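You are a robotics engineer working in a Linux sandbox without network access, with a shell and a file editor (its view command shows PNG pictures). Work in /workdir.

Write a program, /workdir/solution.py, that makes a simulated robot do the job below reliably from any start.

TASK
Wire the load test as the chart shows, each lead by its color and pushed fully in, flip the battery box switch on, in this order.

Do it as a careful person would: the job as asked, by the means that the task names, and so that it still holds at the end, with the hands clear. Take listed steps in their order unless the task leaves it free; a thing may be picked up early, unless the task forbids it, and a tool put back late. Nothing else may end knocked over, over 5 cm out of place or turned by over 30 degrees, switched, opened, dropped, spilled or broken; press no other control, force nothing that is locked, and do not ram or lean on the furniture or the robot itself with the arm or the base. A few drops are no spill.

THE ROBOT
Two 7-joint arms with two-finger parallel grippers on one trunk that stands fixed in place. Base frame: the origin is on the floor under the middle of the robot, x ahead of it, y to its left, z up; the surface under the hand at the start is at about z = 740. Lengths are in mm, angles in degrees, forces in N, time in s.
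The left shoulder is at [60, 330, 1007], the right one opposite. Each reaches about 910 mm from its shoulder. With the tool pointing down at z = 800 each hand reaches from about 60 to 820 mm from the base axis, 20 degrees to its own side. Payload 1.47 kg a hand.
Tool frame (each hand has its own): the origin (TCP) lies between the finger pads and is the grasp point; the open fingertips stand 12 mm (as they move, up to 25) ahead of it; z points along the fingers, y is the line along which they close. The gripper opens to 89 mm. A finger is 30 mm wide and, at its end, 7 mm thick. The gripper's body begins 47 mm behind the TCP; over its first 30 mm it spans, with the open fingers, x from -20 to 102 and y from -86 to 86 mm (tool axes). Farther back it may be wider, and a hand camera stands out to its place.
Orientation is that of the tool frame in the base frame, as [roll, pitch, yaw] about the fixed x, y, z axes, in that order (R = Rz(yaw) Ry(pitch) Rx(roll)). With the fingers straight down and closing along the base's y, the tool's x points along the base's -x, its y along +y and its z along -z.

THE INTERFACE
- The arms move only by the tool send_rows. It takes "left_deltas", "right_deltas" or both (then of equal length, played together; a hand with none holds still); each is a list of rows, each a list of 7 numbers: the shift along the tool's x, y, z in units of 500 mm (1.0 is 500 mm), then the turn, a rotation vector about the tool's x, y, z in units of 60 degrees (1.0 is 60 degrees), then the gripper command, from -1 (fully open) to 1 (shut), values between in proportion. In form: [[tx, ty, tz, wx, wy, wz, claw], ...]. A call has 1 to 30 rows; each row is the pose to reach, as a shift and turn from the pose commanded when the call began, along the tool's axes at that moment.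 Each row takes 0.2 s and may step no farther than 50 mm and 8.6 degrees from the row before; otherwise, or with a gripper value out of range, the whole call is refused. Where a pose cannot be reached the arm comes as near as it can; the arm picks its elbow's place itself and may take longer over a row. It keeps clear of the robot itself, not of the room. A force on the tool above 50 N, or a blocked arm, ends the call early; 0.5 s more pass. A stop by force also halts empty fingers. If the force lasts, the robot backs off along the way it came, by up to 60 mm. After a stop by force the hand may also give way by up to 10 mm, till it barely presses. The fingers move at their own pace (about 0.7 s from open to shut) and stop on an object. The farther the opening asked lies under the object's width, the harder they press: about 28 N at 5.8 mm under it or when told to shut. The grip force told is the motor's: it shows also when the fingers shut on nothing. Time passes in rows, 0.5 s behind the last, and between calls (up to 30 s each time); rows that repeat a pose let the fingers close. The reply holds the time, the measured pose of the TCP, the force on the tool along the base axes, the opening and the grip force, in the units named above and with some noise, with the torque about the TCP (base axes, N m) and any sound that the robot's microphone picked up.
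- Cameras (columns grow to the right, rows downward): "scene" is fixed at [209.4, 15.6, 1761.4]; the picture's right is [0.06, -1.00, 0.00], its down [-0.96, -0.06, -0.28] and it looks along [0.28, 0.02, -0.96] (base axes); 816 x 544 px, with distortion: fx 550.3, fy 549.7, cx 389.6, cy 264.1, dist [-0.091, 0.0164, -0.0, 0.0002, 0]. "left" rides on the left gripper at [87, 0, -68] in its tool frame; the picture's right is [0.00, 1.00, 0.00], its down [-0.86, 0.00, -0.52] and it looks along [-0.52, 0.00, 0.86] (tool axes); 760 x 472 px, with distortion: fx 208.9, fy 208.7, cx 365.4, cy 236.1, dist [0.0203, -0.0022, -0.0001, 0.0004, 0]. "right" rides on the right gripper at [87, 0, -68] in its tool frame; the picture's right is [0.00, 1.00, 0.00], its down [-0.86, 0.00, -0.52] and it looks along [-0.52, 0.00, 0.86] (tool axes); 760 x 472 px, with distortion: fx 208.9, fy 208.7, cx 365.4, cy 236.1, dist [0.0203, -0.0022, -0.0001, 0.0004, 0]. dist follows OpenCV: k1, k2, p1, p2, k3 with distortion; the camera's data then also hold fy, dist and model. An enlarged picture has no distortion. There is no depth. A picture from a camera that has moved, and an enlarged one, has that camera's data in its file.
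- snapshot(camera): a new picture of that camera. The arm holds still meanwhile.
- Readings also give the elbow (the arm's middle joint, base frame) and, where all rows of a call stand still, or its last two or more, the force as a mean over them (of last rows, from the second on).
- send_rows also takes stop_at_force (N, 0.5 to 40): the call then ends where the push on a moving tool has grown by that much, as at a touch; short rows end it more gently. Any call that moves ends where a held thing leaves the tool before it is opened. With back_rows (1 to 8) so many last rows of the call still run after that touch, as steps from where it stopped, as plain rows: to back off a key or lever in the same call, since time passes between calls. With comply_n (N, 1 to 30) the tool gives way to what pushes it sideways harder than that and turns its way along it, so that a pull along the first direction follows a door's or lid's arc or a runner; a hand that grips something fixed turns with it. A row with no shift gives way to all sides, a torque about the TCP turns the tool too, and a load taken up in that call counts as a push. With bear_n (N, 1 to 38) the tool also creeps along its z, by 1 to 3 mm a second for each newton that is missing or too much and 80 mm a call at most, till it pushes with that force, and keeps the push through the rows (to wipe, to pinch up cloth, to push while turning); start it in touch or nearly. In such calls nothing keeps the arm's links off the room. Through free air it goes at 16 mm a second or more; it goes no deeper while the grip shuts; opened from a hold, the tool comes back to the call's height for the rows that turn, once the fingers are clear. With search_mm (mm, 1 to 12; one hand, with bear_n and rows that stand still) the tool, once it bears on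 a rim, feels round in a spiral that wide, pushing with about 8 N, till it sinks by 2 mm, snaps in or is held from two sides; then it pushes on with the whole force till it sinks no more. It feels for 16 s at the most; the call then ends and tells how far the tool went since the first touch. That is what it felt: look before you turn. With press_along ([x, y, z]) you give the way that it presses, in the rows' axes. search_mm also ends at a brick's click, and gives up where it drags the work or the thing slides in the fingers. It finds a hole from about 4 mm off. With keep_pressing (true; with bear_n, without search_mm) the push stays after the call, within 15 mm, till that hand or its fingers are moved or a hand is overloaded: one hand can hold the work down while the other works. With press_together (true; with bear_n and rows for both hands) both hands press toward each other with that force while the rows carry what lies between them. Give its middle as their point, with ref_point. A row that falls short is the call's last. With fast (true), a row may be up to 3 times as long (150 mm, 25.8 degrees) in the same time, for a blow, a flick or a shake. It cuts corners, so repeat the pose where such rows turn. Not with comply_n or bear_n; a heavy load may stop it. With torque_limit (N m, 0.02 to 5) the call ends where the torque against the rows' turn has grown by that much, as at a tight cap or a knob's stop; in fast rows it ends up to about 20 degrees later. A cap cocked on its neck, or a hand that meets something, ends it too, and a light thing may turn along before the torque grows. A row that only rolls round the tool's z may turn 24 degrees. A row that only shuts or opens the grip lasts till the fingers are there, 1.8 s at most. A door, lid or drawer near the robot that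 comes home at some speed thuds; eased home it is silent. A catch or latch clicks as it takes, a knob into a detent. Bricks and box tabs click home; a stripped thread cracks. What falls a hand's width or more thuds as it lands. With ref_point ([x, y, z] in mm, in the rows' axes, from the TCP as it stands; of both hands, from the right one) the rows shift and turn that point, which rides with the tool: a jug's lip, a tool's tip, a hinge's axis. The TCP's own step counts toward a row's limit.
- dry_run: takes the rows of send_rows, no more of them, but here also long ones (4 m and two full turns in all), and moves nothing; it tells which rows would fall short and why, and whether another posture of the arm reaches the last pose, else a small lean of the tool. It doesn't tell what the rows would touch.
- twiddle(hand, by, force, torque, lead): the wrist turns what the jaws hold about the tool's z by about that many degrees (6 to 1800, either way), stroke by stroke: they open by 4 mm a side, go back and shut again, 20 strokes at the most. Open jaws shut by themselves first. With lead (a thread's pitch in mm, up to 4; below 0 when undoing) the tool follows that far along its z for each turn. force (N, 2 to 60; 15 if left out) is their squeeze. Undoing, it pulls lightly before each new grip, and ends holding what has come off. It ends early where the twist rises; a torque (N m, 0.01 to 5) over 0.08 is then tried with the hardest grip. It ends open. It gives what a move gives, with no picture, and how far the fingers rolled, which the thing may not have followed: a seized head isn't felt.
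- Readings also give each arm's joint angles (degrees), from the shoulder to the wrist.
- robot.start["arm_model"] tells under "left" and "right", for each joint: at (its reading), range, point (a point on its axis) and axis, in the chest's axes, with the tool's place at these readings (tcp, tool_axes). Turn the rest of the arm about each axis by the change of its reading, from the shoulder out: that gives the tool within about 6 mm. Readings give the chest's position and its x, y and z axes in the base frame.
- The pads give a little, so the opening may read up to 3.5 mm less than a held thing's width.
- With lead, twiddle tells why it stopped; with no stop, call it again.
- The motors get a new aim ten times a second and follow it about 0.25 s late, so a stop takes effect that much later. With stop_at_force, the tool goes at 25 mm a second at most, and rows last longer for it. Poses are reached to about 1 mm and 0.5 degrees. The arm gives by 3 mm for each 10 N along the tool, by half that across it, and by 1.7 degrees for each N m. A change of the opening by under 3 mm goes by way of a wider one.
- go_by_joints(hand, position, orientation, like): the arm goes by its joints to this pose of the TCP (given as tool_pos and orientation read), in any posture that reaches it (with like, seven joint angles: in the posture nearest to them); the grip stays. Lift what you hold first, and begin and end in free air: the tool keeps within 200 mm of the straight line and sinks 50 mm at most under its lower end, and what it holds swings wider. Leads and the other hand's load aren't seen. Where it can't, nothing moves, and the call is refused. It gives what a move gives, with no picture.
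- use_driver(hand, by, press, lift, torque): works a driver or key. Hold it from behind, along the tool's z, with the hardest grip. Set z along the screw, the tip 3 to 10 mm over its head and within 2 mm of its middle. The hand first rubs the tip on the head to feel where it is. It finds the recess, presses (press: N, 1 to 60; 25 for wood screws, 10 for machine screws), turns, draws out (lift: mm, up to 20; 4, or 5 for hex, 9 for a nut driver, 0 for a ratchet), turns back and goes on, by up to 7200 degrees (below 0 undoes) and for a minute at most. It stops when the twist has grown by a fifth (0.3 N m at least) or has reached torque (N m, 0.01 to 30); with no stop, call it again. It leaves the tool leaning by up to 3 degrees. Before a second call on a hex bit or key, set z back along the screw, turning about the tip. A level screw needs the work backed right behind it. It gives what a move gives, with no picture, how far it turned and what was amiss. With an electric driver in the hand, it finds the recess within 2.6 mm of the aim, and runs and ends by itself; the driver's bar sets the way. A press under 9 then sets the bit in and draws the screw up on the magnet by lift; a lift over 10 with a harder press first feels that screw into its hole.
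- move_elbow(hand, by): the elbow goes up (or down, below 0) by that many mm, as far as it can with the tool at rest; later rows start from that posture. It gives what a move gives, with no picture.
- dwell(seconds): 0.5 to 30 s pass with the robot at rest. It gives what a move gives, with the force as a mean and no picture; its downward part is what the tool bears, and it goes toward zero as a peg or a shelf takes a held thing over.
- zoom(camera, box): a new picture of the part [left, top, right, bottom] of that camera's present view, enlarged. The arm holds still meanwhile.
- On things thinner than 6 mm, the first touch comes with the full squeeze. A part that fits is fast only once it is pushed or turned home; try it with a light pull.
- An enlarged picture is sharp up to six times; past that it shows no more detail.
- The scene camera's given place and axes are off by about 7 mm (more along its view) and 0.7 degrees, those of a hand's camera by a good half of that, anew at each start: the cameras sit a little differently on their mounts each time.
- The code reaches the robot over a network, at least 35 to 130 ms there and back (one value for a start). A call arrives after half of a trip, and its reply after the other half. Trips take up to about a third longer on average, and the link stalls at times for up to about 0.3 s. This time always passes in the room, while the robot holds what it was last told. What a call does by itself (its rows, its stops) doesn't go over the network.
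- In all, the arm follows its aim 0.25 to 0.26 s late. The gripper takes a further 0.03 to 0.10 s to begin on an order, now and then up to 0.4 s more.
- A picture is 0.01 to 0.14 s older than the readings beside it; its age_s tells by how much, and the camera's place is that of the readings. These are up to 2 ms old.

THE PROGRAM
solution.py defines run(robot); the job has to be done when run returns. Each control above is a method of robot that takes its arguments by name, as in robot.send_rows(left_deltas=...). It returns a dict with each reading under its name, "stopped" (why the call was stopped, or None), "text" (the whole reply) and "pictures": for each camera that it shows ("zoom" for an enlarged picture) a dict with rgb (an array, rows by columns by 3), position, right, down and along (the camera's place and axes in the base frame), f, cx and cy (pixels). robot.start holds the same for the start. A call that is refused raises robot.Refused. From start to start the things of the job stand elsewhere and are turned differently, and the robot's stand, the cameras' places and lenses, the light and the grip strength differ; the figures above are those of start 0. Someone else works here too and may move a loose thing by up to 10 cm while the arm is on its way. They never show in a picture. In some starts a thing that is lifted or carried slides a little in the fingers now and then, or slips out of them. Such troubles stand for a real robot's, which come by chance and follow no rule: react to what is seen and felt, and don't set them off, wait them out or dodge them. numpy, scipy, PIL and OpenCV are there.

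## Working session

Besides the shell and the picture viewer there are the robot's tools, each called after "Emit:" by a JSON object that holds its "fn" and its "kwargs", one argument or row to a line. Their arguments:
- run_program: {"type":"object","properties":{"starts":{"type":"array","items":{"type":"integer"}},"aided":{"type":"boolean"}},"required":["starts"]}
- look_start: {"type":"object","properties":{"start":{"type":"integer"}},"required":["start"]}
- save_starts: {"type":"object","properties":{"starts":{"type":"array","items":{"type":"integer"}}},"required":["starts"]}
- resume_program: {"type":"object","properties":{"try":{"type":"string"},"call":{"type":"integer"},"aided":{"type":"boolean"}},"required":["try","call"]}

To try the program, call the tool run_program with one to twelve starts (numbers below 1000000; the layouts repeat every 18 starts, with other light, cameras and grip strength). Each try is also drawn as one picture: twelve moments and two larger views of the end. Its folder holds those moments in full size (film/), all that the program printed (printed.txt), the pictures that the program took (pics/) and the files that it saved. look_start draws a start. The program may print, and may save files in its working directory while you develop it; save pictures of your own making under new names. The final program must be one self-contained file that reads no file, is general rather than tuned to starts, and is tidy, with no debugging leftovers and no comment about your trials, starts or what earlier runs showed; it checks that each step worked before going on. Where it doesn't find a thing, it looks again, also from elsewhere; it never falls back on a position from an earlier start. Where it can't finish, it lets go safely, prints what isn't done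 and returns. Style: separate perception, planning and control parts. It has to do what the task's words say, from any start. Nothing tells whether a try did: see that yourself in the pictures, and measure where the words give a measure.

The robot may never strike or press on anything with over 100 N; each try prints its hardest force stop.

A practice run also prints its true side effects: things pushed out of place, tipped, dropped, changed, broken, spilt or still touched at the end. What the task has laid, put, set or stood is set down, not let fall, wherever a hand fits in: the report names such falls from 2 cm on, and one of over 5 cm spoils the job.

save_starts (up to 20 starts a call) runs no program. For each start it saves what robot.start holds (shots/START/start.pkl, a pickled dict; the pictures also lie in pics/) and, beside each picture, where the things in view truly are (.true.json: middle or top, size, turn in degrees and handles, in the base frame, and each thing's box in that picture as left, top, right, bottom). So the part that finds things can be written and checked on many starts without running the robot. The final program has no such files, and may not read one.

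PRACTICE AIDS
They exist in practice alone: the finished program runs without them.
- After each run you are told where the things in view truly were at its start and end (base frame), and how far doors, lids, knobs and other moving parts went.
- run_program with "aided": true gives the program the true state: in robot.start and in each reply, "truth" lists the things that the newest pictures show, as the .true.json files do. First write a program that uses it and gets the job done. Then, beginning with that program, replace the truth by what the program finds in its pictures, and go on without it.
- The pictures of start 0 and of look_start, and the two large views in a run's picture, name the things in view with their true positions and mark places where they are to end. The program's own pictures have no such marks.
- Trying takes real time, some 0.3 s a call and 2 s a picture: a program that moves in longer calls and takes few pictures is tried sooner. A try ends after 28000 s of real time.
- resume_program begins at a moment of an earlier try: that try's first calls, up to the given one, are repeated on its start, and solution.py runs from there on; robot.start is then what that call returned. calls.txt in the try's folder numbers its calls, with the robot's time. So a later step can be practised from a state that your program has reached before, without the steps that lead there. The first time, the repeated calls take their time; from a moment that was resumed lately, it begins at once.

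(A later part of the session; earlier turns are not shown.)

```bash
cd /workdir && cat src/21_plan.py
```

```text
@dataclass(eq=False)
class Grasp:
    """A hold on a plug, or on the cable behind it; along tells where, from the plug's middle."""
    plug: Plug
    along: float
    place: np.ndarray
    yaw: float
    opening: float
    tilt: float
    roll: float = 0.0

    @property
    def on_cable(self):
        return self.along < PLUG_TAIL

    @property
    def pose(self):
        axes = tool_axes(self.yaw, self.tilt, self.roll)
        place = self.place - axes[:, 2] * (FINGER_REACH - 4.0)
        return place + UP * max(0.0, TABLE - lowest_point((place, axes))), axes

    @property
    def held(self):
        """The plug as it lies once the fingers have shut: they turn it their way."""
        if self.on_cable:
            return self.plug
        centre = self.place - self.along * heading(self.yaw, self.plug.pitch)
        return Plug(self.plug.colour, centre, self.yaw, self.plug.pitch)

    def carrying(self, goal, roll=0.0):
        """The tool's pose that brings the plug to a goal."""
        place, axes = self.pose
        turned = tool_axes(self.yaw + goal.yaw - self.held.yaw, self.tilt, roll)
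        return goal.centre + turned @ axes.T @ (place - self.held.centre), turned


@dataclass
class Move:
    """A plug goes into a socket or, with none named, to a better place on the table."""
    hand: str
    grasp: Grasp
    goal: Plug
    socket: tuple
    posture: np.ndarray     # the arm's joints as it hovers over the plug
    back: float             # how far the plug is first drawn back, from under another lead
    lift: float             # how high the fingertips then go

    @property
    def roll(self):
        return TOOL_ROLL.get(self.socket, 0.0)

    @property
    def begins_in_hole(self):
        return self.socket is not None and norm(self.grasp.plug.centre - self.goal.centre) < PIN_LENGTH + 4


def lowest_point(pose):
    """The height of the lower corner of the fingertips."""
    place, axes = pose
    return place[2] + FINGER_REACH * axes[2, 2] - FINGER_WIDTH / 2 * abs(axes[2, 0])


def gripper_points(pose, opening):
    """Points on the underside of the gripper and of its camera."""
    flanks = [(x, side * (opening / 2 + out), FINGER_REACH - rise) for x in (-17, 0, 17) for side in (-1, 0, 1)
              for out, rise in ((8, 0), (18, 42), (36, 54), (54, 68), (60, 90))]
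    camera = [(x, y, -50) for x in (70, 110) for y in (-22, 22)]
    return pose[0] + np.array(flanks + camera) @ pose[1].T


def seated_plug(boxes, colour, socket, out=0.0):
    """The plug as it sits in a socket, or this far out of it."""
    box = boxes[socket[0]]
    return Plug(colour, box.socket(socket[1]) - box.inward * (PLUG_FRONT + out), box.yaw)


def distance_to_patch(points, place, yaw, half_length, half_width):
    """How far each point lies from a rectangle, as seen from above."""
    offsets = points - place
    along, across = np.abs(offsets @ heading(yaw)) - half_length, np.abs(offsets @ heading(yaw + 90)) - half_width
    return np.hypot(along.clip(0), across.clip(0)) + np.maximum(along, across).clip(None, 0)


def beside_way(points, start, end, half_width):
    """The points that lie beside the straight way between two places, as seen from above."""
    way = end - start
    return points[distance_to_patch(points, start + way / 2, yaw_of(way), norm(way[:2]) / 2, half_width) < 0]


def passes_over(cloud, start, end):
    """Whether a plug that goes from start to end has to pass over a lead."""
    return np.any(beside_way(cloud, start, end, 2.0)[:, 2] < TABLE + 2 * PLUG_RADIUS)


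def height_to_clear(obstacles, places, half_width):
    """How high over the table one must be to pass over all that lies on the way through some places."""
    return 8 + max(beside_way(obstacles, start, end, half_width)[:, 2].max(initial=TABLE) - TABLE
                   for start, end in zip(places, places[1:]))


class Planner:
    """Chooses the next move, so that no lead comes to lie on a plug that is still to be taken."""

    def __init__(self, boxes, relief, loose, wired, posture_for, history):
        self.boxes, self.relief, self.loose, self.wired = boxes, relief, loose, wired
        self.posture_for, self.history = posture_for, history
        self.clouds = {colour: relief.cloud(colour) for colour in CHART}
        for plug in loose + [seated_plug(boxes, COLOUR_OF[socket], socket) for socket in wired]:
            along = np.arange(PLUG_TAIL, PIN_TIP + 1, 2)
            flank = np.outer(np.where(along > PLUG_FRONT, 2, np.interp(along, *PLUG_PROFILE)), heading(plug.yaw + 90))
            self.clouds[plug.colour] = np.concatenate([self.clouds[plug.colour], plug.at(along) + flank,
                                                       plug.at(along) - flank])
        self.loops = {colour: self._loop(colour) for colour in CHART}
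        self.tracks = {plug: relief.trace(plug, 190) for plug in loose}
        self.covers = {plug: self._covers(plug) for plug in loose}
        self.grasps = {plug: self._grasps(plug) for plug in loose}

    # -- What lies in the way

    def _loop(self, colour):
        """The line that a lead will take once both its plugs are in."""
        left, right = (seated_plug(self.boxes, colour, socket) for socket in CHART[colour])
        part = np.linspace(0, 1, 40)[:, None]
        weights = np.hstack([(1 - part) ** 3, 3 * part * (1 - part) ** 2, 3 * part ** 2 * (1 - part), part ** 3])
        for bulge in range(60, 260, 4):
            bow = weights @ [left.at(PLUG_TAIL), left.at(PLUG_TAIL - bulge),
                             right.at(PLUG_TAIL - bulge), right.at(PLUG_TAIL)]
            if norm(np.diff(bow, axis=0)).sum() > CABLE_LENGTH - 12:
                break
        return np.float32([point[:2] for point in (left.at(PLUG_FRONT), *bow, right.at(PLUG_FRONT))])

    def _covers(self, plug):
        """The other leads that lie on a plug's cable, each with the step of the track at which it first does."""
        covers = {}
        for step in self.relief.breaks(plug.colour, self.tracks[plug]):
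            gap, colour = min((norm((cloud - self.tracks[plug][step][0])[:, :2]).min(initial=99), colour)
                              for colour, cloud in self.clouds.items() if colour != plug.colour)
            if gap < 3:
                covers.setdefault(colour, step)
        return covers

    def _other_ends(self, plug):
        """The plug at the other end of the lead, as a list that is empty where it doesn't show."""
        return ([other for other in self.loose if other.colour == plug.colour and other is not plug]
                + [seated_plug(self.boxes, plug.colour, socket) for socket in self.wired & set(CHART[plug.colour])])

    def clearance(self, colour, plug):
        """By how much a lead, once wired, would leave a plug free; below 0 it lies round it or too close."""
        return min(-cv2.pointPolygonTest(self.loops[colour], tuple(plug.at(along)[:2]), True) - gap
                   for along, gap in ((-20.0, 19), (0.0, 19), (PIN_TIP, 0)))

    def sweeps(self, colour, plug):
        """Whether a lead would pass over a plug on the way to its sockets."""
        hull = cv2.convexHull(np.float32(np.concatenate([self.loops[colour], self.clouds[colour][:, :2]])))
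        return cv2.pointPolygonTest(hull, tuple(plug.centre[:2]), False) > 0

    def obstacles(self, plug, own_length=40.0):
        """Points on all leads, but for this plug and so much of the cable behind it."""
        own = np.array([*plug.at(np.arange(PLUG_TAIL - 8, PIN_TIP, 3))]
                       + [place for place, _ in self.tracks[plug][:int(own_length / TRACK_STEP)]])
        cloud = self.clouds[plug.colour]
        rest = cloud[norm(cloud[:, None, :2] - own[None, :, :2]).min(axis=1) > 9.5]
        return np.concatenate([rest, [[0.0, 0.0, TABLE]]] + [self.clouds[c] for c in CHART if c != plug.colour])

    def has_headroom(self, pose, opening):
        """Whether the gripper stays clear of the boxes and of the other things on the table."""
        points = gripper_points(pose, opening)
        if np.any(self.relief.at(self.relief.clutter, points) & (points[:, 2] < TABLE + CLUTTER_HEIGHT)):
            return False
        return all(distance_to_patch(points, box.middle + 50 * box.inward, box.yaw, 50, BOX_WIDTH[name] / 2).min() > 4
                   for name, box in self.boxes.items())

    def is_safe(self, spot):
        """Whether a plug that is laid there is well away from the table's edge and from other things."""
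        return spot.centre[0] >= self.relief.edge + EDGE_MARGIN and self.relief.at(self.relief.room, spot.centre) >= 55

    # -- Holds

    def _grasps(self, plug):
        """The holds for which the fingers have room, the best first.

        A plug that points far to one side may be taken askew, which spares the wrist some of the turn."""
        tilt = TOOL_TILT + np.clip(plug.pitch, -8, 0)
        holds = [Grasp(plug, along, plug.at(along), plug.yaw, opening, tilt)
                 for along in np.arange(-23.0, 18.0, 3) for opening in (18.0, 14.5)]
        holds += [Grasp(plug, -8.0, plug.at(-8.0), plug.yaw - np.sign(plug.yaw) * skew, 18 + 0.55 * skew, tilt)
                  for skew in (12.0, 24.0) if abs(plug.yaw) > 35]
        holds += [Grasp(plug, PLUG_TAIL - TRACK_STEP * (index + 1), place, wrap(2 * yaw) / 2, 11.0, 0.0)
                  for index, (place, yaw) in enumerate(self.tracks[plug]) if index >= 3 and index % 2]
        rated, obstacles = [], self.obstacles(plug)
        for hold in holds:
            if hold.on_cable:
                obstacles = self.obstacles(plug, PLUG_TAIL - hold.along + 36)
            rise = (obstacles[:, 2] - hold.place[2]).clip(0)
            free = distance_to_patch(obstacles - np.outer(rise, -hold.pose[1][:, 2]), hold.place, hold.yaw,
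                                     FINGER_WIDTH / 2, hold.opening / 2 + 7 + 0.12 * rise)
            free = free[obstacles[:, 2] > min(hold.place[2] - 13, TABLE + 20) - 0.1].min(initial=99)
            if free > 1.0 and self.has_headroom(hold.pose, hold.opening) and self.history.allows(hold):
                skew = abs(wrap(hold.held.yaw - plug.yaw))
                rated.append((0.25 * abs(hold.along + 8) - min(free, 4) - 0.6 * (hold.opening > 15) + skew / 2, hold))
        return [hold for _, hold in sorted(rated, key=lambda pair: pair[0])]

    def firm_grasps(self, plug):
        """The holds that leave the pin's end of the plug free and will stand the push."""
        return [hold for hold in self.grasps[plug] if -14 <= hold.along <= -5 and plug.centre[2] < TABLE + 10]

    # -- The order of the work

    def pairs(self, colour):
        """The loose plugs of a lead that may go in next, each with its socket, the best first.

        A plug should neither pass over its twin nor drag it along, nor should the legs end up crossed."""
        plugs = sorted((plug for plug in self.loose if plug.colour == colour), key=lambda plug: -plug.at(-40.0)[1])
        seats = {socket: seated_plug(self.boxes, colour, socket)
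                 for socket in CHART[colour] if socket not in self.wired}
        rated = []
        for (rank, plug), (place, socket) in product(enumerate(plugs), enumerate(seats)):
            cost = norm(seats[socket].centre - plug.centre) / 1000
            for twin in plugs[:rank] + plugs[rank + 1:]:
                passes = (1 - 2 * rank) * (seats[socket].centre[1] - twin.centre[1]) < 25
                drag = norm(seats[socket].at(PLUG_TAIL) - twin.at(PLUG_TAIL)) - (CABLE_LENGTH - 65)
                cost += 20 * passes + 1.5 * (rank != place) + max(drag, 0) / 12
            rated.append((cost, plug, socket))
        rated.sort(key=lambda choice: choice[0])
        return [(plug, socket) for cost, plug, socket in rated if cost < rated[0][0] + 3]

    def orders(self):
        """The best order of the leads for each lead that could come next, the best first."""
        colours = [colour for colour in CHART if self.pairs(colour)]
        harm = {(colour, plug): 1.0 if self.clearance(colour, plug) < 0 else 0.6 * self.sweeps(colour, plug)
                for colour in colours for plug in self.loose}
        start = {colour: 2.5 * (not self.firm_grasps(self.pairs(colour)[0][0]))
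                 + 1.2 * sum(not self.firm_grasps(plug) for plug in self.loose if plug.colour == colour)
                 - 5 * any(socket in self.wired for socket in CHART[colour]) for colour in colours}

        def cost(order):
            harms = [[harm[colour, plug] for colour in order[:order.index(plug.colour)]] for plug in self.loose]
            buried = any(colour in order for plug in self.loose if plug.colour == order[0]
                         for colour in self.covers[plug])
            return start[order[0]] + 4 * buried + sum(0.7 * max(each, default=0) + 0.3 * sum(each) for each in harms)

        best = {}
        for order in sorted(permutations(colours), key=cost) if colours else ():
            best.setdefault(order[0], order)
        return list(best.values())

    # -- Moves

    def _doable(self, grasp, goal, lift, socket=None, back=0.0):
        """The move, once for each hand that can do it, the handier first."""
        lean = (grasp.place[1] + goal.centre[1]) / 2 + 2 * wrap(grasp.yaw)
        taking, leaving = grasp.pose, grasp.carrying(goal, TOOL_ROLL.get(socket, 0.0))
        for hand in sorted(SIDE, key=lambda name: -SIDE[name] * lean):
            posture = self.posture_for(hand, [raised(taking, HOVER), taking, (leaving[0] + 12 * goal.axis, leaving[1])])
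            if posture is not None:
                yield Move(hand, grasp, goal, socket, posture, back, float(lift))

    def insertions(self, plug, socket):
        goal, obstacles = seated_plug(self.boxes, plug.colour, socket), self.obstacles(plug, 190)
        above = obstacles[(distance_to_patch(obstacles, plug.at(PIN_TIP - 7), plug.yaw, 14, 5) < 0)
                          & (obstacles[:, 2] > plug.at(PIN_TIP)[2] + 2)]
        back = float(np.max((plug.at(PIN_TIP + 9) - above) @ plug.axis, initial=0.0))
        for grasp in self.firm_grasps(plug):
            lift = max(height_to_clear(obstacles, [grasp.place, goal.at(-GATE), goal.at(-PIN_LENGTH)], 19),
                       height_to_clear(obstacles, [plug.at(PIN_TIP), goal.at(PIN_TIP - GATE)], 6) - 4)
            yield from self._doable(grasp, goal, np.clip(lift, SOCKET_HEIGHT, 60), socket, back)

    def _spots(self, plug, earlier):
        """Free places for a plug, with a cost for each; the loops of the earlier leads should miss them.

        A plug springs back a little when it is let go, so a wide berth is worth a longer way.
        Far to the side of its twin, it would swing round."""
        obstacles, ends = self.obstacles(plug, 190)[::3], self._other_ends(plug)
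        twins = [end for end in ends if end in self.loose]
        done = [colour for colour in CHART if all(socket in self.wired for socket in CHART[colour])]
        face = min(box.middle[0] for box in self.boxes.values())
        yaw = float(np.clip(plug.yaw, -30, 30))
        ahead, aside = heading(yaw), heading(yaw + 90)
        for x, y in product(np.arange(self.relief.edge + EDGE_MARGIN, face - 70, 8),
                            plug.centre[1] + np.arange(-160, 161, 8)):
            spot = Plug(plug.colour, np.array([x, y, TABLE + PLUG_RADIUS]), yaw)
            berth = min([self.clearance(colour, spot) for colour in earlier], default=99)
            if (berth < 4 or not self.is_safe(spot)
                    or any(norm(end.at(PLUG_TAIL) - spot.at(PLUG_TAIL)) > CABLE_LENGTH - 90 for end in ends)
                    or any((spot.centre - twin.centre) @ aside * np.sign((plug.centre - twin.centre) @ aside) < 36
                           for twin in twins)):
                continue
            free, way = distance_to_patch(obstacles, spot.centre, yaw, 28, 16).min(), spot.centre - plug.centre
            if free > 4 and norm(way[:2]) > 20:
                yield (abs(way @ ahead) + 1.5 * abs(way @ aside) + 3 * max(0, 20 - free) + 4 * max(0, 22 - berth)
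                       + 3 * sum(max(0, abs(end.centre[1] - y) - 150) for end in ends)
                       + 120 * any(self.clearance(colour, spot) < 0 for colour in done)), spot

    def shifts(self, plug, earlier=()):
        """Moves that lay a plug where it can be taken later; it doesn't pass over a lead that lies on its own."""
        obstacles = self.obstacles(plug, 190)
        over = obstacles[distance_to_patch(obstacles, plug.at(-10.0), plug.yaw, 37, 3) < 0]
        pinned = np.sum(over[:, 2] > plug.centre[2] + 3) > 2
        spots = [spot for _, spot in sorted(self._spots(plug, earlier), key=lambda pair: pair[0])]
        for grasp in self.grasps[plug]:
            stays_low = pinned or grasp.on_cable
            goals = self._drags(grasp, spots) if grasp.on_cable else (spot for spot in spots if not any(
                passes_over(self.clouds[colour], plug.centre, spot.centre) for colour in self.covers[plug]))
            tries = 0
            for goal in goals:
                end = grasp.carrying(goal)
                lift = height_to_clear(obstacles, [grasp.place, end[0] + end[1][:, 2] * FINGER_REACH], 19)
                too_high = stays_low and lift > 15 + grasp.place[2] - plug.centre[2]
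                if too_high or not self.has_headroom(end, grasp.opening):
                    continue
                yield from self._doable(grasp, goal, lift if stays_low else max(lift, 18.0))
                tries += 1
                if tries > 5:
                    break

    def _drags(self, grasp, spots):
        """The spots to which a plug can be drawn by its cable, without the rest of it coming taut."""
        plug, slack = grasp.plug, CABLE_LENGTH - (PLUG_TAIL - grasp.along) - 45
        backward, spread = yaw_of(grasp.place - plug.centre), 100 if grasp.along > -70 else 35
        for spot in spots:
            shift = spot.centre - plug.centre
            if norm(shift) > 25 and abs(wrap(yaw_of(shift) - backward)) < spread and all(
                    norm(grasp.place + shift - end.at(PLUG_TAIL)) < slack for end in self._other_ends(plug)):
                yield Plug(plug.colour, spot.centre, plug.yaw)

    def _pulls(self, plug):
        """Holds on a plug's cable, each with a shift, its height, and a cost for where the plug would end."""
        fixed = [end.at(PLUG_TAIL) for end in self._other_ends(plug) if end not in self.loose]
        holds, obstacles = [hold for hold in self.grasps[plug] if hold.on_cable], self.obstacles(plug, 190)
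        reluctance = 10 * self.history.shifts[plug.colour] + 50 * bool(self.firm_grasps(plug))
        for grasp, yaw, reach in product(holds, range(0, 360, 20), range(50, 211, 40)):
            length, place = PLUG_TAIL - grasp.along, grasp.place + reach * heading(yaw)
            toward = plug.at(PLUG_TAIL) - place
            if (norm(toward) > length + 25 and self.relief.at(self.relief.room, place) > 20
                    and all(norm(place - tail) < CABLE_LENGTH - length - 45 for tail in fixed)):
                drawn = place + heading(yaw_of(toward)) * (length - PLUG_TAIL)
                free = distance_to_patch(obstacles, drawn, yaw_of(toward), 28, 16).min()
                lift = height_to_clear(obstacles, [grasp.place, place], 19)
                cost = 3 * max(0, 15 - free) + max(0, abs(yaw_of(toward)) - 45) / 2 + (reach + length) / 20 + 2 * lift
                yield cost + reluctance, grasp, reach * heading(yaw), lift

    def tugs(self):
        """Moves that draw a plug out of a heap by its cable, where no surer way is left."""
        pulls = [pull for plug in self.loose for pull in self._pulls(plug)]
        for _, grasp, shift, lift in sorted(pulls, key=lambda pull: pull[0]):
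            goal = replace(grasp.plug, centre=grasp.plug.centre + shift)
            if lift <= 60 and self.has_headroom(grasp.carrying(goal), grasp.opening):
                yield from self._doable(grasp, goal, lift)

    def untwists(self):
        """Moves that part two leads that are wound round each other: the upper plug goes back over the lower."""
        for upper, lower in permutations(self.loose, 2):
            if lower.colour not in self.covers[upper] or upper.colour not in self.covers[lower]:
                continue
            *free_part, (pivot, _) = self.tracks[upper][:self.covers[upper][lower.colour] + 1]
            crossing = self.tracks[lower][self.covers[lower][upper.colour]][0]
            on_top = any(norm((place - crossing)[:2]) <= 9 for place, _ in free_part)
            if not on_top or self.history.shifts[upper.colour] >= 5:
                continue
            line = self.tracks[lower][:self.covers[lower][upper.colour]]
            line += [(lower.at(along), lower.yaw) for along in np.arange(PLUG_TAIL, 150, TRACK_STEP)]
            obstacles = self.obstacles(upper, 190)
            for offset, part in product((26, 23, 20, 34, 75), (0.92, 0.8, 0.65)):
                place, yaw = min(line, key=lambda step: abs(norm(step[0] - pivot) - part * norm(upper.centre - pivot)))
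                aside = heading(yaw + 90) * np.sign((place - upper.centre) @ heading(yaw + 90))
                spot = Plug(upper.colour, np.array([*(place + offset * aside)[:2], TABLE + PLUG_RADIUS]), yaw)
                for grasp in self.grasps[upper] if self.is_safe(spot) else ():
                    free = distance_to_patch(obstacles, spot.at(grasp.along), yaw, 16, grasp.opening / 2 + 7).min()
                    if free > 1 and not grasp.on_cable and self.has_headroom(grasp.carrying(spot), grasp.opening):
                        yield from self._doable(grasp, spot, 36.0)

    def fetches(self):
        """Moves that draw in a lead whose second plug doesn't show, as when it hangs over the table's edge."""
        for colour, sockets in CHART.items():
            if len(self.wired & set(sockets)) != 1 or any(plug.colour == colour for plug in self.loose):
                continue
            side = -1 if sockets[0] in self.wired else 1
            first = seated_plug(self.boxes, colour, sockets[side > 0])
            self.tracks[first] = self.relief.trace(first, CABLE_LENGTH - 40)
            holds = [hold for hold in self._grasps(first)
                     if hold.along < -150 and self.relief.at(self.relief.room, hold.place) > 22]
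            for grasp, turn in product(sorted(holds, key=lambda hold: hold.along), (-70 * side, 70 * side, -35 * side)):
                place = first.at(-125.0) - np.sign(turn) * 110 * heading(first.yaw + 90)
                centre = place + turn_matrix(UP * turn) @ (first.centre - grasp.place)
                goal = Plug(colour, np.array([*centre[:2], first.centre[2]]), first.yaw + turn)
                if self.history.shifts[colour] < 12 and norm((place - grasp.place)[:2]) > 50 \
                        and self.has_headroom(grasp.carrying(goal), grasp.opening):
                    lift = height_to_clear(self.obstacles(first, CABLE_LENGTH), [grasp.place, place], 19)
                    yield from self._doable(grasp, goal, max(lift, 25.0))

    def pushes(self, plug, socket):
        """Moves that push a plug home whose pin is in its hole."""
        for along in (-9.0, -13.0):
            grasp = Grasp(plug, along, plug.at(along), plug.yaw, 22.0, TOOL_TILT, TOOL_ROLL.get(socket, 0.0))
            if self.history.allows(grasp, 3.0):
                yield from self._doable(grasp, seated_plug(self.boxes, plug.colour, socket), SOCKET_HEIGHT, socket)

    def moves(self, half_in):
        """All moves that lead on, the best first; half_in tells which sockets have a plug that isn't home."""
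        for socket, plug in half_in.items():
            yield from self.pushes(plug, socket)
        if not self.wired:
            yield from self.untwists()
        yield from self.fetches()
        orders = self.orders()
        for careful in (True, False):
            for order in orders:
                first = order[0]
                in_the_way = [plug for plug in self.loose if plug.colour != first and self.clearance(first, plug) < 0]
                for plug in in_the_way if careful else ():
                    if self.history.shifts[plug.colour] < 4:
                        yield from self.shifts(plug, order[:order.index(plug.colour)])
                for plug, socket in self.pairs(first):
                    yield from self.insertions(plug, socket)
                for plug, _ in self.pairs(first):
                    if not careful or self.history.shifts[first] < 6:
                        yield from self.shifts(plug)
        yield from self.tugs()


class History:
    """What has been tried, so that a hold that failed isn't tried over and over."""

    def __init__(self):
        self.failed = []
        self.shifts = dict.fromkeys(CHART, 0)
        self.rounds = self.blanks = 0

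    def begin(self, move):
        self.failed.append(move.grasp)

    def finish(self, move):
        self.failed.remove(move.grasp)
        self.shifts[move.goal.colour] += move.socket is None

    def allows(self, grasp, nearness=7.0):
        return sum(norm(grasp.plug.centre - other.plug.centre) < 5 and abs(grasp.along - other.along) < nearness
                   and abs(wrap(grasp.yaw - other.yaw)) < 7 for other in self.failed) < 2
```

```bash
cd /workdir && cat src/30_hand.py src/31_eyes.py
```

```text
# ======================================================================================
# 4. Control
# ======================================================================================

class Setback(Exception):
    """A step did not work."""


class Hand:
    """One arm with its gripper and its camera."""

    def __init__(self, robot, name):
        start = robot.start
        self.robot, self.name, self.reading = robot, name, start
        self.arm = Arm(start["arm_model"][name], start["chest position"], start["chest axes"])
        self.aim = self.pose
        self.opening = self.gap
        self.mount = np.zeros(6)
        self.heard = []
        self._first = (self.pose, View(start["pictures"][name]))

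    def _read(self, key):
        return np.array(self.reading[f"{self.name}_{key}"], float)

    @property
    def pose(self):
        return self._read("tool_pos"), Rotation.from_euler("xyz", self._read("orientation"), degrees=True).as_matrix()

    @property
    def joints(self):
        return self._read("joint angles")

    @property
    def force(self):
        return self._read("mean force" if f"{self.name}_mean force" in self.reading else "wrist_force")

    @property
    def gap(self):
        return float(self._read("finger_gap"))

    @property
    def fell_short(self):
        return "out of reach" in self.reading["text"]

    @property
    def fingers(self):
        """The corners of a block round each finger."""
        place, axes = self.pose
        outline = ((-1.5, 27), (9, 27), (-1.5, -20), (22, -20))
        return [place + np.array([[x, side * (self.gap / 2 + y), z] for x in (-17, 17) for y, z in outline]) @ axes.T
                for side in (-1, 1)]

    def _take(self, reading):
        self.reading = reading
        self.heard += [line for line in reading["text"].split("\n") if line.startswith("heard")]

    def has_heard(self, sound):
        return any(sound in line for line in self.heard)

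    def move(self, *poses, opening=None, stride=35.0, rest=0, **options):
        """Go straight through the poses, stride mm a row; tell why it stopped, if it did."""
        self.opening = self.opening if opening is None else opening
        claw = float(np.clip(1 - 2 * self.opening / FULL_GAP, -1, 1))
        way = []
        for start, end in zip((self.aim,) + poses, poses or (self.aim,)):
            way += between(start, end, stride)
        way += way[-1:] * rest
        for first in range(0, len(way), 30):
            place, axes = self.aim
            rows = [[*map(float, axes.T @ (p - place) / 500), *map(float, turn_vector(axes.T @ a) / 60), claw]
                    for p, a in way[first:first + 30]]
            self._take(self.robot.send_rows(**{f"{self.name}_deltas": rows}, **options))
            self.aim = way[first:first + 30][-1]
            if self.reading["stopped"] or self.fell_short or "bear_n" in options:
                self.aim = self.pose
                return self.reading["stopped"]
        return None

    def reach(self, *poses, **options):
        """A move through free air, as far as the arm can follow it."""
        stopped = self.move(*poses, **options)
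        if stopped:
            raise Setback(f"the {self.name} hand was stopped: {stopped}")

    def go(self, *poses, **options):
        """A move through free air that has to arrive."""
        self.reach(*poses, **options)
        if self.fell_short:
            raise Setback(f"the {self.name} hand can't reach that far")

    def rise(self, height):
        """Go up to this height over the table; more toward the trunk if the arm is too short for that."""
        for back in (0.6, 2.0):
            if self.aim[0][2] < TABLE + height - 3:
                self.reach(aloft(self.aim, height, back))

    def shifted(self, shift):
        return self.aim[0] + shift, self.aim[1]

    def settle(self, *poses, **options):
        """A move through free air that ends at rest; later moves count from where it truly ends."""
        self.reach(*poses, rest=2, **options)
        self.aim = self.pose

    def take_posture(self, pose, like=Arm.ELBOW_OUT):
        """Go to a pose high over the table, in a posture like the given one."""
        self.rise(SWING_HEIGHT)
        joints = self.arm.follow(like, [pose])
        self.reading = self.robot.go_by_joints(
            hand=self.name, position=pose[0].tolist(), like=(like if joints is None else joints).tolist(),
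            orientation=Rotation.from_matrix(pose[1]).as_euler("xyz", degrees=True).tolist())
        self.aim = pose if norm(pose[0] - self.pose[0]) < 5 else self.pose

    def snapshot(self):
        return View(self.robot.snapshot(camera=self.name)["pictures"][self.name], self.mount)

    def zoom(self, points):
        """An enlarged picture that holds these points."""
        (place, axes), first = self._first
        pixels = View(first.picture, self.mount).pixels((points - self.pose[0]) @ self.pose[1] @ axes.T + place)
        frame = np.array(first.rgb.shape[1::-1], float)
        size = frame * np.clip((np.ptp(pixels, axis=0) / frame).max(), 1 / 6, 1.0)
        corner = np.clip((pixels.min(axis=0) + pixels.max(axis=0) - size) / 2, 0, frame - size)
        return self.zoom_box((*corner, *(corner + size)))

    def zoom_past_fingers(self):
        """An enlarged picture of the part of the view that the fingers leave free."""
        first = self._first[1]
        half, (rows, columns) = 1.08 * first.focal[0], first.rgb.shape[:2]
        return self.zoom_box((first.centre[0] - half, 0, first.centre[0] + half, 2 * half * rows / columns))

    def zoom_box(self, box):
        reply = self.robot.zoom(camera=self.name, box=[int(round(edge)) for edge in box])
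        return View(reply["pictures"]["zoom"], self.mount)


def viewing_pose(point, yaw, tilt, distance, sight=45.0):
    """The tool's pose from which its camera sees a point this far off, sight degrees off the tool's z."""
    axes = tool_axes(yaw, tilt)
    return point - axes @ (HAND_CAMERA + distance * heading(180, 90 - sight)), axes


class Lookout:
    """Carries the hand cameras round and keeps what they have found."""

    def __init__(self, robot, hands):
        self.robot, self.hands = robot, hands
        self.boxes, self.homes, self.prints = {}, {}, {}
        self.centre = np.mean([hand.pose[0] for hand in hands.values()], axis=0) * [1, 0, 0] + [150, 0, TABLE]

    def park(self, hand):
        """Take a hand out of the other one's way, and back into its usual posture."""
        pose = self.centre + [-150, 400 * SIDE[hand.name], 280], tool_axes(0, 0)
        hand.rise(170)
        hand.reach(pose, opening=18, stride=45, rest=1)
        if hand.fell_short or np.abs(hand.joints - hand.arm.follow(Arm.ELBOW_OUT, [pose])).max() > 30:
            hand.take_posture(pose)

    def _sight(self, hand, guess, yaw, tilt, distance, margin=35):
        hand.settle(viewing_pose(guess.middle, guess.yaw + yaw, tilt, distance), opening=FULL_GAP)
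        view = hand.zoom(guess.front(margin + 5))
        return view, find_box(view, guess, margin)

    def _search(self, hand, guesses):
        """Find a box near one of the guesses, from several sides if need be; tell how it was seen."""
        for (yaw, tilt, distance, margin), guess in product(
                ((0, 8, 290, 35), (18, 15, 300, 50), (-18, 15, 300, 50), (0, 20, 330, 90)), guesses):
            view, found = self._sight(hand, guess, yaw, tilt, distance, margin)
            if found:
                self.boxes[guess.name] = found[0]
                self.prints[guess.name] = print_on_front(view, found[0])[0]
                return view.picture, guess.name, found[1]
        raise Setback(f"the {guesses[0].name} box was not found")

    def _battery_guesses(self):
        left = self.hands["left"]
        for place in ([380.0, 260.0, 1080.0], [420.0, 120.0, 1120.0], [420.0, 400.0, 1120.0]):
            left.settle((np.array(place), tool_axes(0, 10)))
            guesses = yellow_boxes(left.snapshot())
            if guesses:
                return guesses[:2]
        raise Setback("the battery box was not found")

    def find_boxes(self):
        """Find the four boxes, and from their sockets how each hand's camera sits."""
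        for name, hand in self.hands.items():
            hand.take_posture((np.array([380.0, 260 * SIDE[name], 1080.0]), tool_axes(0, 10)))
        guesses = self._battery_guesses()
        self.centre = guesses[0].middle + [0, -220, -SOCKET_HEIGHT]
        self.park(self.hands["right"])
        names = list(SOCKETS)
        for hand, own in zip(self.hands.values(), (names[:3], names[2:])):
            sightings, side = [], SIDE[hand.name]
            for name in own:
                if name != "battery":
                    guesses = [self.boxes.get(name) or self.boxes[names[names.index(name) - 1]].neighbour(name)]
                sightings.append(self._search(hand, guesses))
                for angle in ((30 * side, 15, 250), (-25 * side, 8, 230), (0, 8, 190)) if name == own[1] else ():
                    view, found = self._sight(hand, self.boxes[name], *angle)
                    sightings += [(view.picture, name, found[1])] if found else []
            hand.mount, fitted = calibrate(sightings, self.boxes)
            print(hand.name, len(sightings), hand.mount)  #DEV
            self.boxes.update(fitted)
            for picture, name, _ in sightings[::-1]:
                self.prints[name] = print_on_front(View(picture, hand.mount), fitted[name])[0]
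            self.park(hand)
        self.homes = dict(self.boxes)
        self.centre = np.mean([box.middle for box in self.boxes.values()], axis=0) - UP * SOCKET_HEIGHT

    def _follow_boxes(self, views):
        for name, box in self.boxes.items():
            nearest = sorted(views, key=lambda view: abs(view.place[1] - box.middle[1]))
            searches = [(0.0, 25.0)] + [(nearer, 110.0) for nearer in (0.0, 30.0, -30.0, 60.0, 90.0)]
            for (nearer, margin), view in product(searches, nearest[:3]):
                guess = Box(name, box.middle - nearer * box.inward, box.yaw)
                found, match = follow_box(view, guess, self.prints[name], margin)
                if match > 0.28 + margin / 1000:
                    self.boxes[name] = found
                    break
            print("   box", name, found.middle, round(found.yaw, 1), round(match, 2))  #DEV

    def survey(self, offset=np.zeros(3)):
        """Look the table over from six places, see where the boxes stand now, and give the relief."""
        shots = []
        for name, hand in self.hands.items():
            for back, out, tilt in ((265, 300, 6), (265, 70, 6), (120, 170, -15)):
                axes = tool_axes(0, tilt)
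                eye = self.centre + [-back, out * SIDE[name], 330] + offset
                hand.reach((eye - axes @ HAND_CAMERA, axes), stride=45, rest=2)
                shots.append((hand.zoom_past_fingers(), hand.fingers))
            self.park(hand)
        self._follow_boxes([view for view, _ in shots if view.place[0] < self.centre[0] - 190])
        solids = [box.bulk for box in self.boxes.values()]
        return Relief([LeadView(view, solids + fingers) for view, fingers in shots],
                      self.centre + [-380, -430, 0], self.centre + [40, 460, 0])

    def inspect(self, expected):
        """Look down on the sockets, once more where an expected plug doesn't show; give the plug in each."""
        found = {}
        for hand, names in zip(self.hands.values(), (list(SOCKETS)[:2], list(SOCKETS)[2:])):
            for name, tilt in product(names, (-15, -5)):
                box, sockets = self.boxes[name], [(name, label) for label, _ in SOCKETS[name]]
                if tilt == -15 or any(socket in expected and socket not in found for socket in sockets):
                    hand.settle(viewing_pose(box.middle - box.inward * 20, box.yaw, tilt, 270, 20), stride=45)
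                    view = hand.zoom(np.concatenate([box.front(25), box.front(25) - box.inward * 60]))
                    plugs = {socket: plug_in_socket(view, seated_plug(self.boxes, COLOUR_OF[socket], socket))
                             for socket in sockets}
                    found.update({socket: plug for socket, plug in plugs.items() if plug})
            self.park(hand)
        return found

    def find_rocker(self, hand):
        """The middle of the battery box's switch."""
        battery = self.boxes["battery"]
        top = battery.middle + battery.inward * 25 + UP * (SWITCH_HEIGHT - SOCKET_HEIGHT)
        for tilt, distance in ((-10, 200), (0, 240), (-15, 280)):
            hand.settle(viewing_pose(top, battery.yaw, tilt, distance, 15), opening=0)
            rocker = find_switch(hand.zoom(top + np.array([[-35, -50, 0], [35, 50, 0]])), battery)
            if rocker is not None:
                return rocker
        raise Setback("the switch was not found")
```

```bash
cd /workdir && cat src/32_work.py src/39_run.py; cat runs/021_start874612/out.txt | cut -c1-200 | tail -n +20 | head -60
```

```text
class Handler:
    """Carries out one move with one hand."""

    GUARD = 2.5     # a lead that pulls harder than this has caught on something

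    def __init__(self, hand, lookout, move):
        self.hand, self.boxes, self.homes, self.move = hand, lookout.boxes, lookout.homes, move
        self.grasp = move.grasp
        self.held = None        # the plug's middle and axis, in the tool's frame
        self.in_hole = move.begins_in_hole

    def _guarded(self, *poses, stride=5.0, **options):
        self.hand.go(*poses, stride=stride, stop_at_force=self.GUARD, **options)

    def _between_fingers(self):
        place, axes = self.hand.pose
        return self.hand.zoom(place + np.array([[-18, 20, 24], [-18, -20, 24]]) @ axes.T)

    def _plug_in_hand(self):
        """Where the held plug should be now."""
        place, axes = self.hand.pose
        centre, axis = place + axes @ self.held[0], axes @ self.held[1]
        return Plug(self.grasp.plug.colour, centre, yaw_of(axis), float(np.degrees(np.arcsin(axis[2]))))

    def _hold(self, plug):
        place, axes = self.hand.pose
        self.held = axes.T @ (plug.centre - place), axes.T @ plug.axis

    def _bringing(self, goal, out):
        """The tool's pose that has the held plug level, this far short of a goal."""
        tilt = np.degrees(np.arctan2(self.held[1][2], -self.held[1][0]))
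        axes = tool_axes(goal.yaw, tilt, self.move.roll)
        return goal.at(-out) - axes @ self.held[0], axes

    def approach(self):
        """Come to rest over the plug and look at it closely; it must still lie where it was seen."""
        hand, grasp = self.hand, self.grasp
        usual = hand.arm.follow(hand.joints, [raised(grasp.pose, HOVER)])
        if usual is None or np.abs(usual - self.move.posture).max() > 5:
            hand.take_posture(aloft(grasp.pose, SWING_HEIGHT), self.move.posture)
            print("   posture", self.move.posture.round(), hand.joints)  #DEV
        hand.go(raised(grasp.pose, HOVER), raised(grasp.pose, 70), opening=grasp.opening, rest=1)
        self._guarded(raised(grasp.pose, 52), rest=2)
        hand.aim = hand.pose
        view = hand.zoom(grasp.place + np.outer((-40, 50), heading(grasp.yaw)))
        if self.in_hole:
            plug = plug_in_socket(view, self.move.goal)
        else:
            leads = LeadView(view, hand.fingers + [box.bulk for box in self.boxes.values()], close=True)
            plug = (lead_at(leads, grasp.plug, grasp.place, grasp.yaw) if grasp.on_cable
                    else plug_near(leads, grasp.plug))
        print("   close", plug and (plug.centre - grasp.plug.centre, round(wrap(plug.yaw - grasp.plug.yaw), 1)))  #DEV
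        if plug is None or norm(plug.centre - grasp.plug.centre) > 6 or abs(wrap(plug.yaw - grasp.plug.yaw)) > 8:
            raise Setback("the lead is no longer where it was seen")
        if not (grasp.on_cable or self.in_hole):
            self.grasp = replace(grasp, plug=plug, place=plug.at(grasp.along),
                                 yaw=grasp.yaw + plug.yaw - grasp.plug.yaw)

    def take(self):
        """Lower the fingers round the plug, feel that nothing lies under them, and shut them."""
        hand, grasp = self.hand, self.grasp
        if lowest_point(grasp.pose) > TABLE + 2.5:
            self._guarded(grasp.pose, rest=1)
        else:
            self._guarded(raised(grasp.pose, 9))
            hand.move(raised(grasp.pose, -5), stride=1, stop_at_force=self.GUARD)
            print("   touch", round(lowest_point(hand.pose) - TABLE, 1), hand.force)  #DEV
            if lowest_point(hand.pose) > TABLE + 1.8:
                raise Setback("something lies under a finger")
            hand.go(hand.shifted(UP * (0.7 if grasp.on_cable else 1.2)))
        hand.go(opening=0, rest=1)
        print("   gap", hand.gap, round(wrap(grasp.yaw - grasp.plug.yaw)))  #DEV
        if not (1.0 < hand.gap < 9.5 if grasp.on_cable else 8.5 < hand.gap < 12.5):
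            raise Setback(f"the fingers shut to {hand.gap:.1f} mm")
        self._hold(grasp.held if grasp.on_cable or self.in_hole
                   else replace(grasp.held, yaw=yaw_of(-hand.pose[1][:, 0])))
        if self.move.socket and not self.in_hole:
            plug = held_plug(self._between_fingers(), self._plug_in_hand())
            if plug is None or norm(plug.centre - grasp.held.centre) > 4:
                raise Setback("the plug doesn't sit well in the fingers")
            self._hold(plug)

    def _carry(self, *poses):
        """Lift the fingertips to the move's height and bring them over the poses."""
        start = self.hand.shifted(-self.move.back * heading(self.grasp.yaw))
        up, *over = (raised(end, TABLE + self.move.lift - lowest_point(end)) for end in (start, *poses))
        self._guarded(start, up if up[0][2] > start[0][2] else start, *over, stride=20, rest=1)

    def lay(self):
        self._carry(self.grasp.carrying(self.move.goal))

    def line_up(self):
        """Bring the pin before its hole, and see both; give the plug's seat as this camera has it."""
        hand, seat = self.hand, self.move.goal
        self._carry(self._bringing(seat, GATE), self._bringing(seat, PIN_LENGTH + 12))
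        self._guarded(self._bringing(seat, PIN_LENGTH + 12), rest=2)
        hand.aim = hand.pose
        view, expected = self._between_fingers(), self._plug_in_hand()
        plug = held_plug(view, expected)
        hole = find_socket(view, seat.at(PLUG_FRONT), heading(seat.yaw + 90))
        print("   line up", None if plug is None else plug.centre - expected.centre, None if hole is None else hole - seat.at(PLUG_FRONT), hand.gap)  #DEV
        if plug is None or norm(plug.centre - expected.centre) > 3.5:
            raise Setback("the plug has shifted in the fingers")
        if hole is None:
            raise Setback("the socket isn't where it was seen")
        self._hold(plug)
        return Plug(seat.colour, view.slide(hole, seat.centre) - seat.axis * PLUG_FRONT, seat.yaw)

    def _short_of(self, seat):
        return (seat.centre - self._plug_in_hand().centre) @ seat.axis

    def _push_on(self, seat):
        return -self.hand.force @ seat.axis

    def enter(self, seat):
        """Set the pin into the hole, feeling for it if need be."""
        hand = self.hand
        hand.go(self._bringing(seat, PIN_LENGTH + 3), stride=3)
        hand.go(hand.shifted(seat.axis * 8.5), stride=2, rest=2)
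        print("   a", round(self._short_of(seat), 1), hand.force)  #DEV
        if self._short_of(seat) > PIN_LENGTH - 3.3 and self._push_on(seat) > 4:
            touch = self._short_of(seat)
            hand.move(rest=1, bear_n=10, search_mm=5, press_along=(hand.aim[1].T @ seat.axis).tolist())
            print("   s", round(self._short_of(seat), 1), hand.force, hand.reading["stopped"])  #DEV
            if self._short_of(seat) > touch - 1.8:
                raise Setback("the pin didn't find its hole")
        self.in_hole = True

    def push_home(self, seat):
        """Let the hole guide the pin in, then push till the plug snaps in.

        A box that stands free may slide first, at the most to the rail behind it."""
        hand, name = self.hand, self.move.socket[0]
        leeway = BOX_LEEWAY - (self.boxes[name].middle - self.homes[name].middle) @ seat.axis
        hand.go(hand.shifted(seat.axis * max(self._short_of(seat) - 4, 0.5)), stride=2, rest=1, comply_n=3)
        hand.aim = hand.pose
        hand.go(hand.shifted(seat.axis * (max(self._short_of(seat), 0) + 3.5)), stride=8, rest=2)
        print("   b", round(self._short_of(seat), 1), hand.force, hand.heard, hand.gap)  #DEV
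        while not hand.has_heard("snap") and hand.gap > 8.5 and self._push_on(seat) < 22:
            if -self._short_of(seat) > leeway:
                raise Setback("the box gives way")
            hand.go(hand.shifted(-seat.axis * 3), hand.shifted(seat.axis * 4), stride=8, rest=2)
            print("   b", round(self._short_of(seat), 1), hand.force, hand.heard, hand.gap)  #DEV
        if not (hand.has_heard("snap") or self.move.begins_in_hole and self._push_on(seat) >= 22):
            raise Setback("the plug didn't snap in")
        if self._push_on(seat) < 13:
            hand.go(hand.shifted(seat.axis * 1.5), rest=1)

    def let_go(self):
        """Open the fingers and lift them off the plug."""
        hand = self.hand
        hand.move(opening=max(self.grasp.opening, 15.0))
        hand.move(hand.shifted(-hand.aim[1][:, 2] * 55), stride=12)

    def _lower(self):
        hand = self.hand
        hand.move(hand.shifted(UP * (TABLE + 1.2 - lowest_point(hand.aim))), stride=3, stop_at_force=self.GUARD)

    def set_down(self):
        """Put what is held on the table, clear of the boxes; where the arm can't, put it back where it lay."""
        hand, taken = self.hand, self.grasp.pose
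        excess = hand.aim[0][0] + 110 - min(box.middle[0] for box in self.boxes.values())
        if self.move.socket and lowest_point(hand.aim) > TABLE + 20 and excess > 0:
            hand.move(hand.shifted(-self.move.goal.axis * excess), stride=5, stop_at_force=self.GUARD)
        self._lower()
        if hand.fell_short:
            hand.move(raised(taken, hand.aim[0][2] - taken[0][2]), stride=20, stop_at_force=self.GUARD)
            self._lower()

    def carry_out(self):
        self.hand.heard.clear()
        self.approach()
        try:
            self.take()
            if self.move.socket is None:
                self.lay()
            elif self.in_hole:
                self.push_home(self.move.goal)
            else:
                seat = self.line_up()
                self.enter(seat)
                self.push_home(seat)
        finally:
            if self.held is not None and self.hand.gap > 1.0 and not self.in_hole:
                self.set_down()
            self.let_go()


def press_rocker(hand, rocker, battery):
    """Press the rocker's ON end with the shut fingertips, then feel whether it has stayed down."""
    tip, axes = rocker - battery.leftward * ROCKER_ARM + UP * FINGER_REACH, tool_axes(battery.yaw, 0)
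    hand.go((tip + UP * 60, axes), opening=0)
    hand.settle((tip + UP * 16, axes))
    for force in (6.0, 1.5):
        hand.move((tip - UP * 3, axes), stride=1, stop_at_force=force)
        height = lowest_point(hand.pose) - TABLE
        print("   press", round(height, 1), hand.force, hand.heard)  #DEV
        hand.settle((tip + UP * 16, axes))
    if abs(height - ROCKER_DOWN) > 1.8:
        raise Setback("the switch didn't stay down")


class Job:
    """The whole job, step by step."""

    ROUNDS = 48

    def __init__(self, robot):
        self.robot = robot
        self.hands = {name: Hand(robot, name) for name in SIDE}
        self.lookout = Lookout(robot, self.hands)
        self.history = History()
        self.snapped = set()        # the sockets whose plugs went home and haven't been seen to stand out since
        self.wired = set()          # those of them whose plugs the last look didn't miss
        self.switched_on = False

    def _posture_for(self, name, poses):
        return self.hands[name].arm.posture_for(self.hands[name].joints, poses)

    def _attempt(self, title, step, *arguments):
        """Do a step and tell whether it worked; if not, say why and take the hands out of the way."""
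        try:
            step(*arguments)
            return True
        except (Setback, self.robot.Refused) as trouble:
            print(f"{title}: {trouble}")
            self._clear_hands()
            return False

    def _clear_hands(self):
        for hand in self.hands.values():
            try:
                self.lookout.park(hand)
            except (Setback, self.robot.Refused) as trouble:
                print(f"clearing the hands: {trouble}")

    def _inspect(self):
        """Strike off the plugs that are no longer home; give those that stick in their holes."""
        plugs, boxes = self.lookout.inspect(self.snapped), self.lookout.boxes
        out = {socket: (seated_plug(boxes, plug.colour, socket).centre - plug.centre) @ plug.axis
               for socket, plug in plugs.items()}
        print("inspect", {k: round(float(v), 1) for k, v in out.items()})  #DEV
        self.snapped -= {socket for socket in out if out[socket] > 2.3}
        self.wired = self.snapped & set(plugs)
        return {socket: plug for socket, plug in plugs.items() if socket not in self.wired}

    def _next_move(self, in_doubt):
        """Look, from other places too while a plug is missing or nothing can be done, and choose a move."""
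        half_in = {}
        for look in range(3):
            relief = self.lookout.survey(heading(180 * look + 50 * self.history.rounds) * 30 * (look > 0))
            if look == (0 if in_doubt else 1) and self.history.rounds > 1:
                half_in = self._inspect()
            boxes, taken = self.lookout.boxes, self.wired | set(half_in)
            loose = relief.loose_plugs([seated_plug(boxes, COLOUR_OF[socket], socket) for socket in taken])
            print("loose", [(p.colour, (p.centre - self.lookout.centre).round().tolist(), round(p.yaw), round(p.pitch), round(float(p.q), 2)) for p in loose])  #DEV
            planner = Planner(boxes, relief, loose, taken, self._posture_for, self.history)
            move = next(planner.moves(half_in), None) if look or len(loose) + len(taken) == len(COLOUR_OF) else None
            note(self, planner, move)  #DEV
            if move:
                return move
        self.history.blanks += 1
        raise Setback("no plug was found that can be taken")

    def _advance(self, in_doubt):
        move = self._next_move(in_doubt)
        hand = self.hands[move.hand]
        self.history.begin(move)
        self.snapped.discard(move.socket)
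        Handler(hand, self.lookout, move).carry_out()
        self.history.finish(move)
        if move.socket:
            self.snapped.add(move.socket)
            self.wired.add(move.socket)
        self.lookout.park(hand)
        if hand.has_heard("pop"):
            raise Setback("a plug was heard coming out")

    def _confirm(self):
        self.lookout.survey()
        self._inspect()
        if self.wired != set(COLOUR_OF):
            raise Setback("not every plug is home")

    def _wire(self):
        smooth = True
        while self.history.rounds < self.ROUNDS and self.history.blanks < 3:
            self.history.rounds += 1
            if self.wired != set(COLOUR_OF):
                smooth = self._attempt("wiring", self._advance, not smooth)
            elif self._attempt("checking", self._confirm):
                return True
            else:
                smooth = False
        return False

    def _switch_on(self):
        hand = self.hands["left"]
        press_rocker(hand, self.lookout.find_rocker(hand), self.lookout.boxes["battery"])
        self.switched_on = True

    def do(self):
        if any(self._attempt("finding the boxes", self.lookout.find_boxes) for _ in range(2)) and self._wire():
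            any(self._attempt("switching on", self._switch_on) for _ in range(3))
        self._clear_hands()

    def report(self):
        for name, label in sorted(set(COLOUR_OF) - self.wired):
            print(f"Not done: the {COLOUR_OF[name, label]} plug is not in {name} {label}.")
        print("Done: all ten plugs are in, and the switch is on." if self.switched_on
              else "Not done: the switch is not on.")


def run(robot):
    job = Job(robot)
    job.do()
    job.report()
   gap 10.9 0
   box battery [578.76 328.18 782.  ] 5.4 0.7
   box ammeter [599.1 196.3 782. ] 2.7 0.77
   box converter [609.27  41.73 782.  ] 0.3 0.81
   box load [ 600.67 -114.59  782.  ] -2.0 0.88
loose [('red', [-115.0, 33.0, 6.0], 1, 0, 0.87), ('red', [-116.0, -19.0, 6.0], -1, 0, 0.85), ('black', [-100.0, 7.0, 6.0], 0, 0, 0.82), ('black', [-108.0, 147.0, 6.0], 28, 0, 0.82), ('yellow', [-71.0,
== 2 call 100 t 155.0 [('orange', 'black', 'red', 'yellow', 'blue')] ('right', 'orange', ('converter', 'OUT+'), -8.0, 18.0, array([ 58., 105.,  36.]), 42.0, 0.0) [('black', ['red']), ('blue', ['red'])
   close (array([-0.46, -0.25, -0.01]), np.float64(-0.4))
   touch 0.2 [ 0.7 -0.6  0.6]
   gap 11.0 0
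   line up [-0.2 -0.  -0. ] [ 0.  -0.3  0.3] 11.0
   a 11.2 [-2.06 -0.75  1.09]
   b -0.5 [-12.44  -3.54   4.16] ['heard: snap'] 11.0
   box battery [578.61 328.35 782.  ] 5.4 0.7
   box ammeter [599.19 196.55 782.  ] 2.5 0.78
   box converter [609.5  41.7 782. ] 0.3 0.74
   box load [ 600.23 -114.78  782.  ] -2.0 0.88
loose [('red', [-118.0, -19.0, 6.0], -1, 0, 0.9), ('red', [-115.0, 32.0, 6.0], 0, 0, 0.87), ('black', [-110.0, 146.0, 6.0], 27, 0, 0.82), ('black', [-100.0, 7.0, 6.0], 0, 0, 0.81), ('yellow', [-71.0, 
== 3 call 135 t 213.1 [('orange', 'black', 'red', 'yellow', 'blue')] ('right', 'orange', ('load', '+'), -8.0, 18.0, array([58., 43., 36.]), 42.0, 0.0) [('black', ['red']), ('blue', ['red'])]
   close (array([-1.33,  0.37, -0.  ]), np.float64(0.3))
   touch 0.1 [-0.4  0.9  0.3]
   gap 10.6 0
   line up [ 0.42  0.74 -0.  ] [0.  0.  0.9] 10.6
   a 11.2 [-2.37 -0.99  0.6 ]
   b -0.7 [-11.07  -2.35   4.08] ['heard: snap'] 10.6
   box battery [578.35 328.38 782.  ] 5.4 0.7
   box ammeter [598.95 196.26 782.  ] 2.7 0.75
   box converter [609.16  41.86 782.  ] 0.3 0.77
   box load [ 601.01 -113.34  782.  ] -2.9 0.72
loose [('red', [-115.0, 33.0, 6.0], 1, 0, 0.88), ('red', [-116.0, -19.0, 6.0], -1, 0, 0.86), ('black', [-98.0, 7.0, 6.0], 0, 0, 0.84), ('black', [-108.0, 147.0, 6.0], 28, 0, 0.77), ('yellow', [-81.0, 
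== 4 call 169 t 266.3 [('red', 'black', 'yellow', 'blue')] ('left', 'black', None, -8.0, 18.0, array([-97., -48.,   0.]), 18.0, 0.0) [('black', ['red']), ('blue', ['red'])]
   close (array([0.13, 0.21, 0.02]), np.float64(-1.7))
   touch 0.2 [-0.2  1.  -0.7]
   gap 10.6 0
   box battery [578.29 328.2  782.  ] 5.5 0.7
   box ammeter [598.9  196.41 782.  ] 2.5 0.78
   box converter [609.2   41.83 782.  ] 0.3 0.79
   box load [ 601.29 -113.72  782.  ] -2.9 0.72
loose [('red', [-116.0, -19.0, 6.0], -1, 0, 0.88), ('red', [-115.0, 33.0, 6.0], 1, 0, 0.87), ('black', [-185.0, 113.0, 6.0], 19, 0, 0.81), ('black', [-108.0, 10.0, 6.0], -6, 0, 0.8), ('yellow', [-81.0
== 5 call 197 t 316.0 [('yellow', 'black', 'red', 'blue')] ('left', 'red', None, -8.0, 18.0, array([-97., -48.,   0.]), 18.0, 0.0) [('blue', ['red'])]
   close (array([ 0.27,  0.99, -0.  ]), np.float64(-0.1))
   touch 0.2 [-0.1  0.7 -0.2]
   gap 11.0 0
   box battery [578.44 328.55 782.  ] 5.5 0.7
   box ammeter [599.15 196.65 782.  ] 2.5 0.78
   box converter [609.44  41.87 782.  ] 0.3 0.75
   box load [ 601.15 -113.63  782.  ] -3.0 0.71
loose [('red', [-124.0, 31.0, 6.0], -4, 0, 0.84), ('red', [-213.0, -73.0, 6.0], -28, 0, 0.77), ('black', [-184.0, 115.0, 6.0], 19, 0, 0.77), ('black', [-108.0, 11.0, 6.0], -5, 0, 0.76), ('yellow', [-8
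== 6 call 224 t 364.3 [('yellow', 'black', 'red', 'blue')] ('left', 'red', None, -43.0, 11.0, array([-73.,  24.,   0.]), 8.0, 0.0) [('black', ['red'])]
   close (array([0., 0., 0.]), np.float64(0.0))
   touch 0.2 [0.1 0.  0.5]
   gap 2.8 0
   box battery [578.72 328.04 782.  ] 5.4 0.71
   box ammeter [598.91 196.42 782.  ] 2.5 0.79
   box converter [609.11  41.95 782.  ] 0.2 0.77
   box load [ 601.18 -113.35  782.  ] -3.0 0.72
loose [('red', [-197.0, 54.0, 6.0], -3, 0, 0.91), ('red', [-211.0, -72.0, 6.0], -35, 0, 0.74), ('black', [-108.0, 10.0, 6.0], -5, 0, 0.84), ('black', [-183.0, 115.0, 6.0], 21, 0, 0.8), ('yellow', [-81
== 7 call 251 t 411.7 [('yellow', 'black', 'red', 'blue')] ('left', 'black', None, -8.0, 18.0, array([-112.,    8.,    0.]), 18.0, 0.0) [('black', ['red'])]
   close (array([1.87, 0.51, 0.  ]), np.float64(-0.1))
   touch 0.2 [-0.6 -0.9 -0.1]
```

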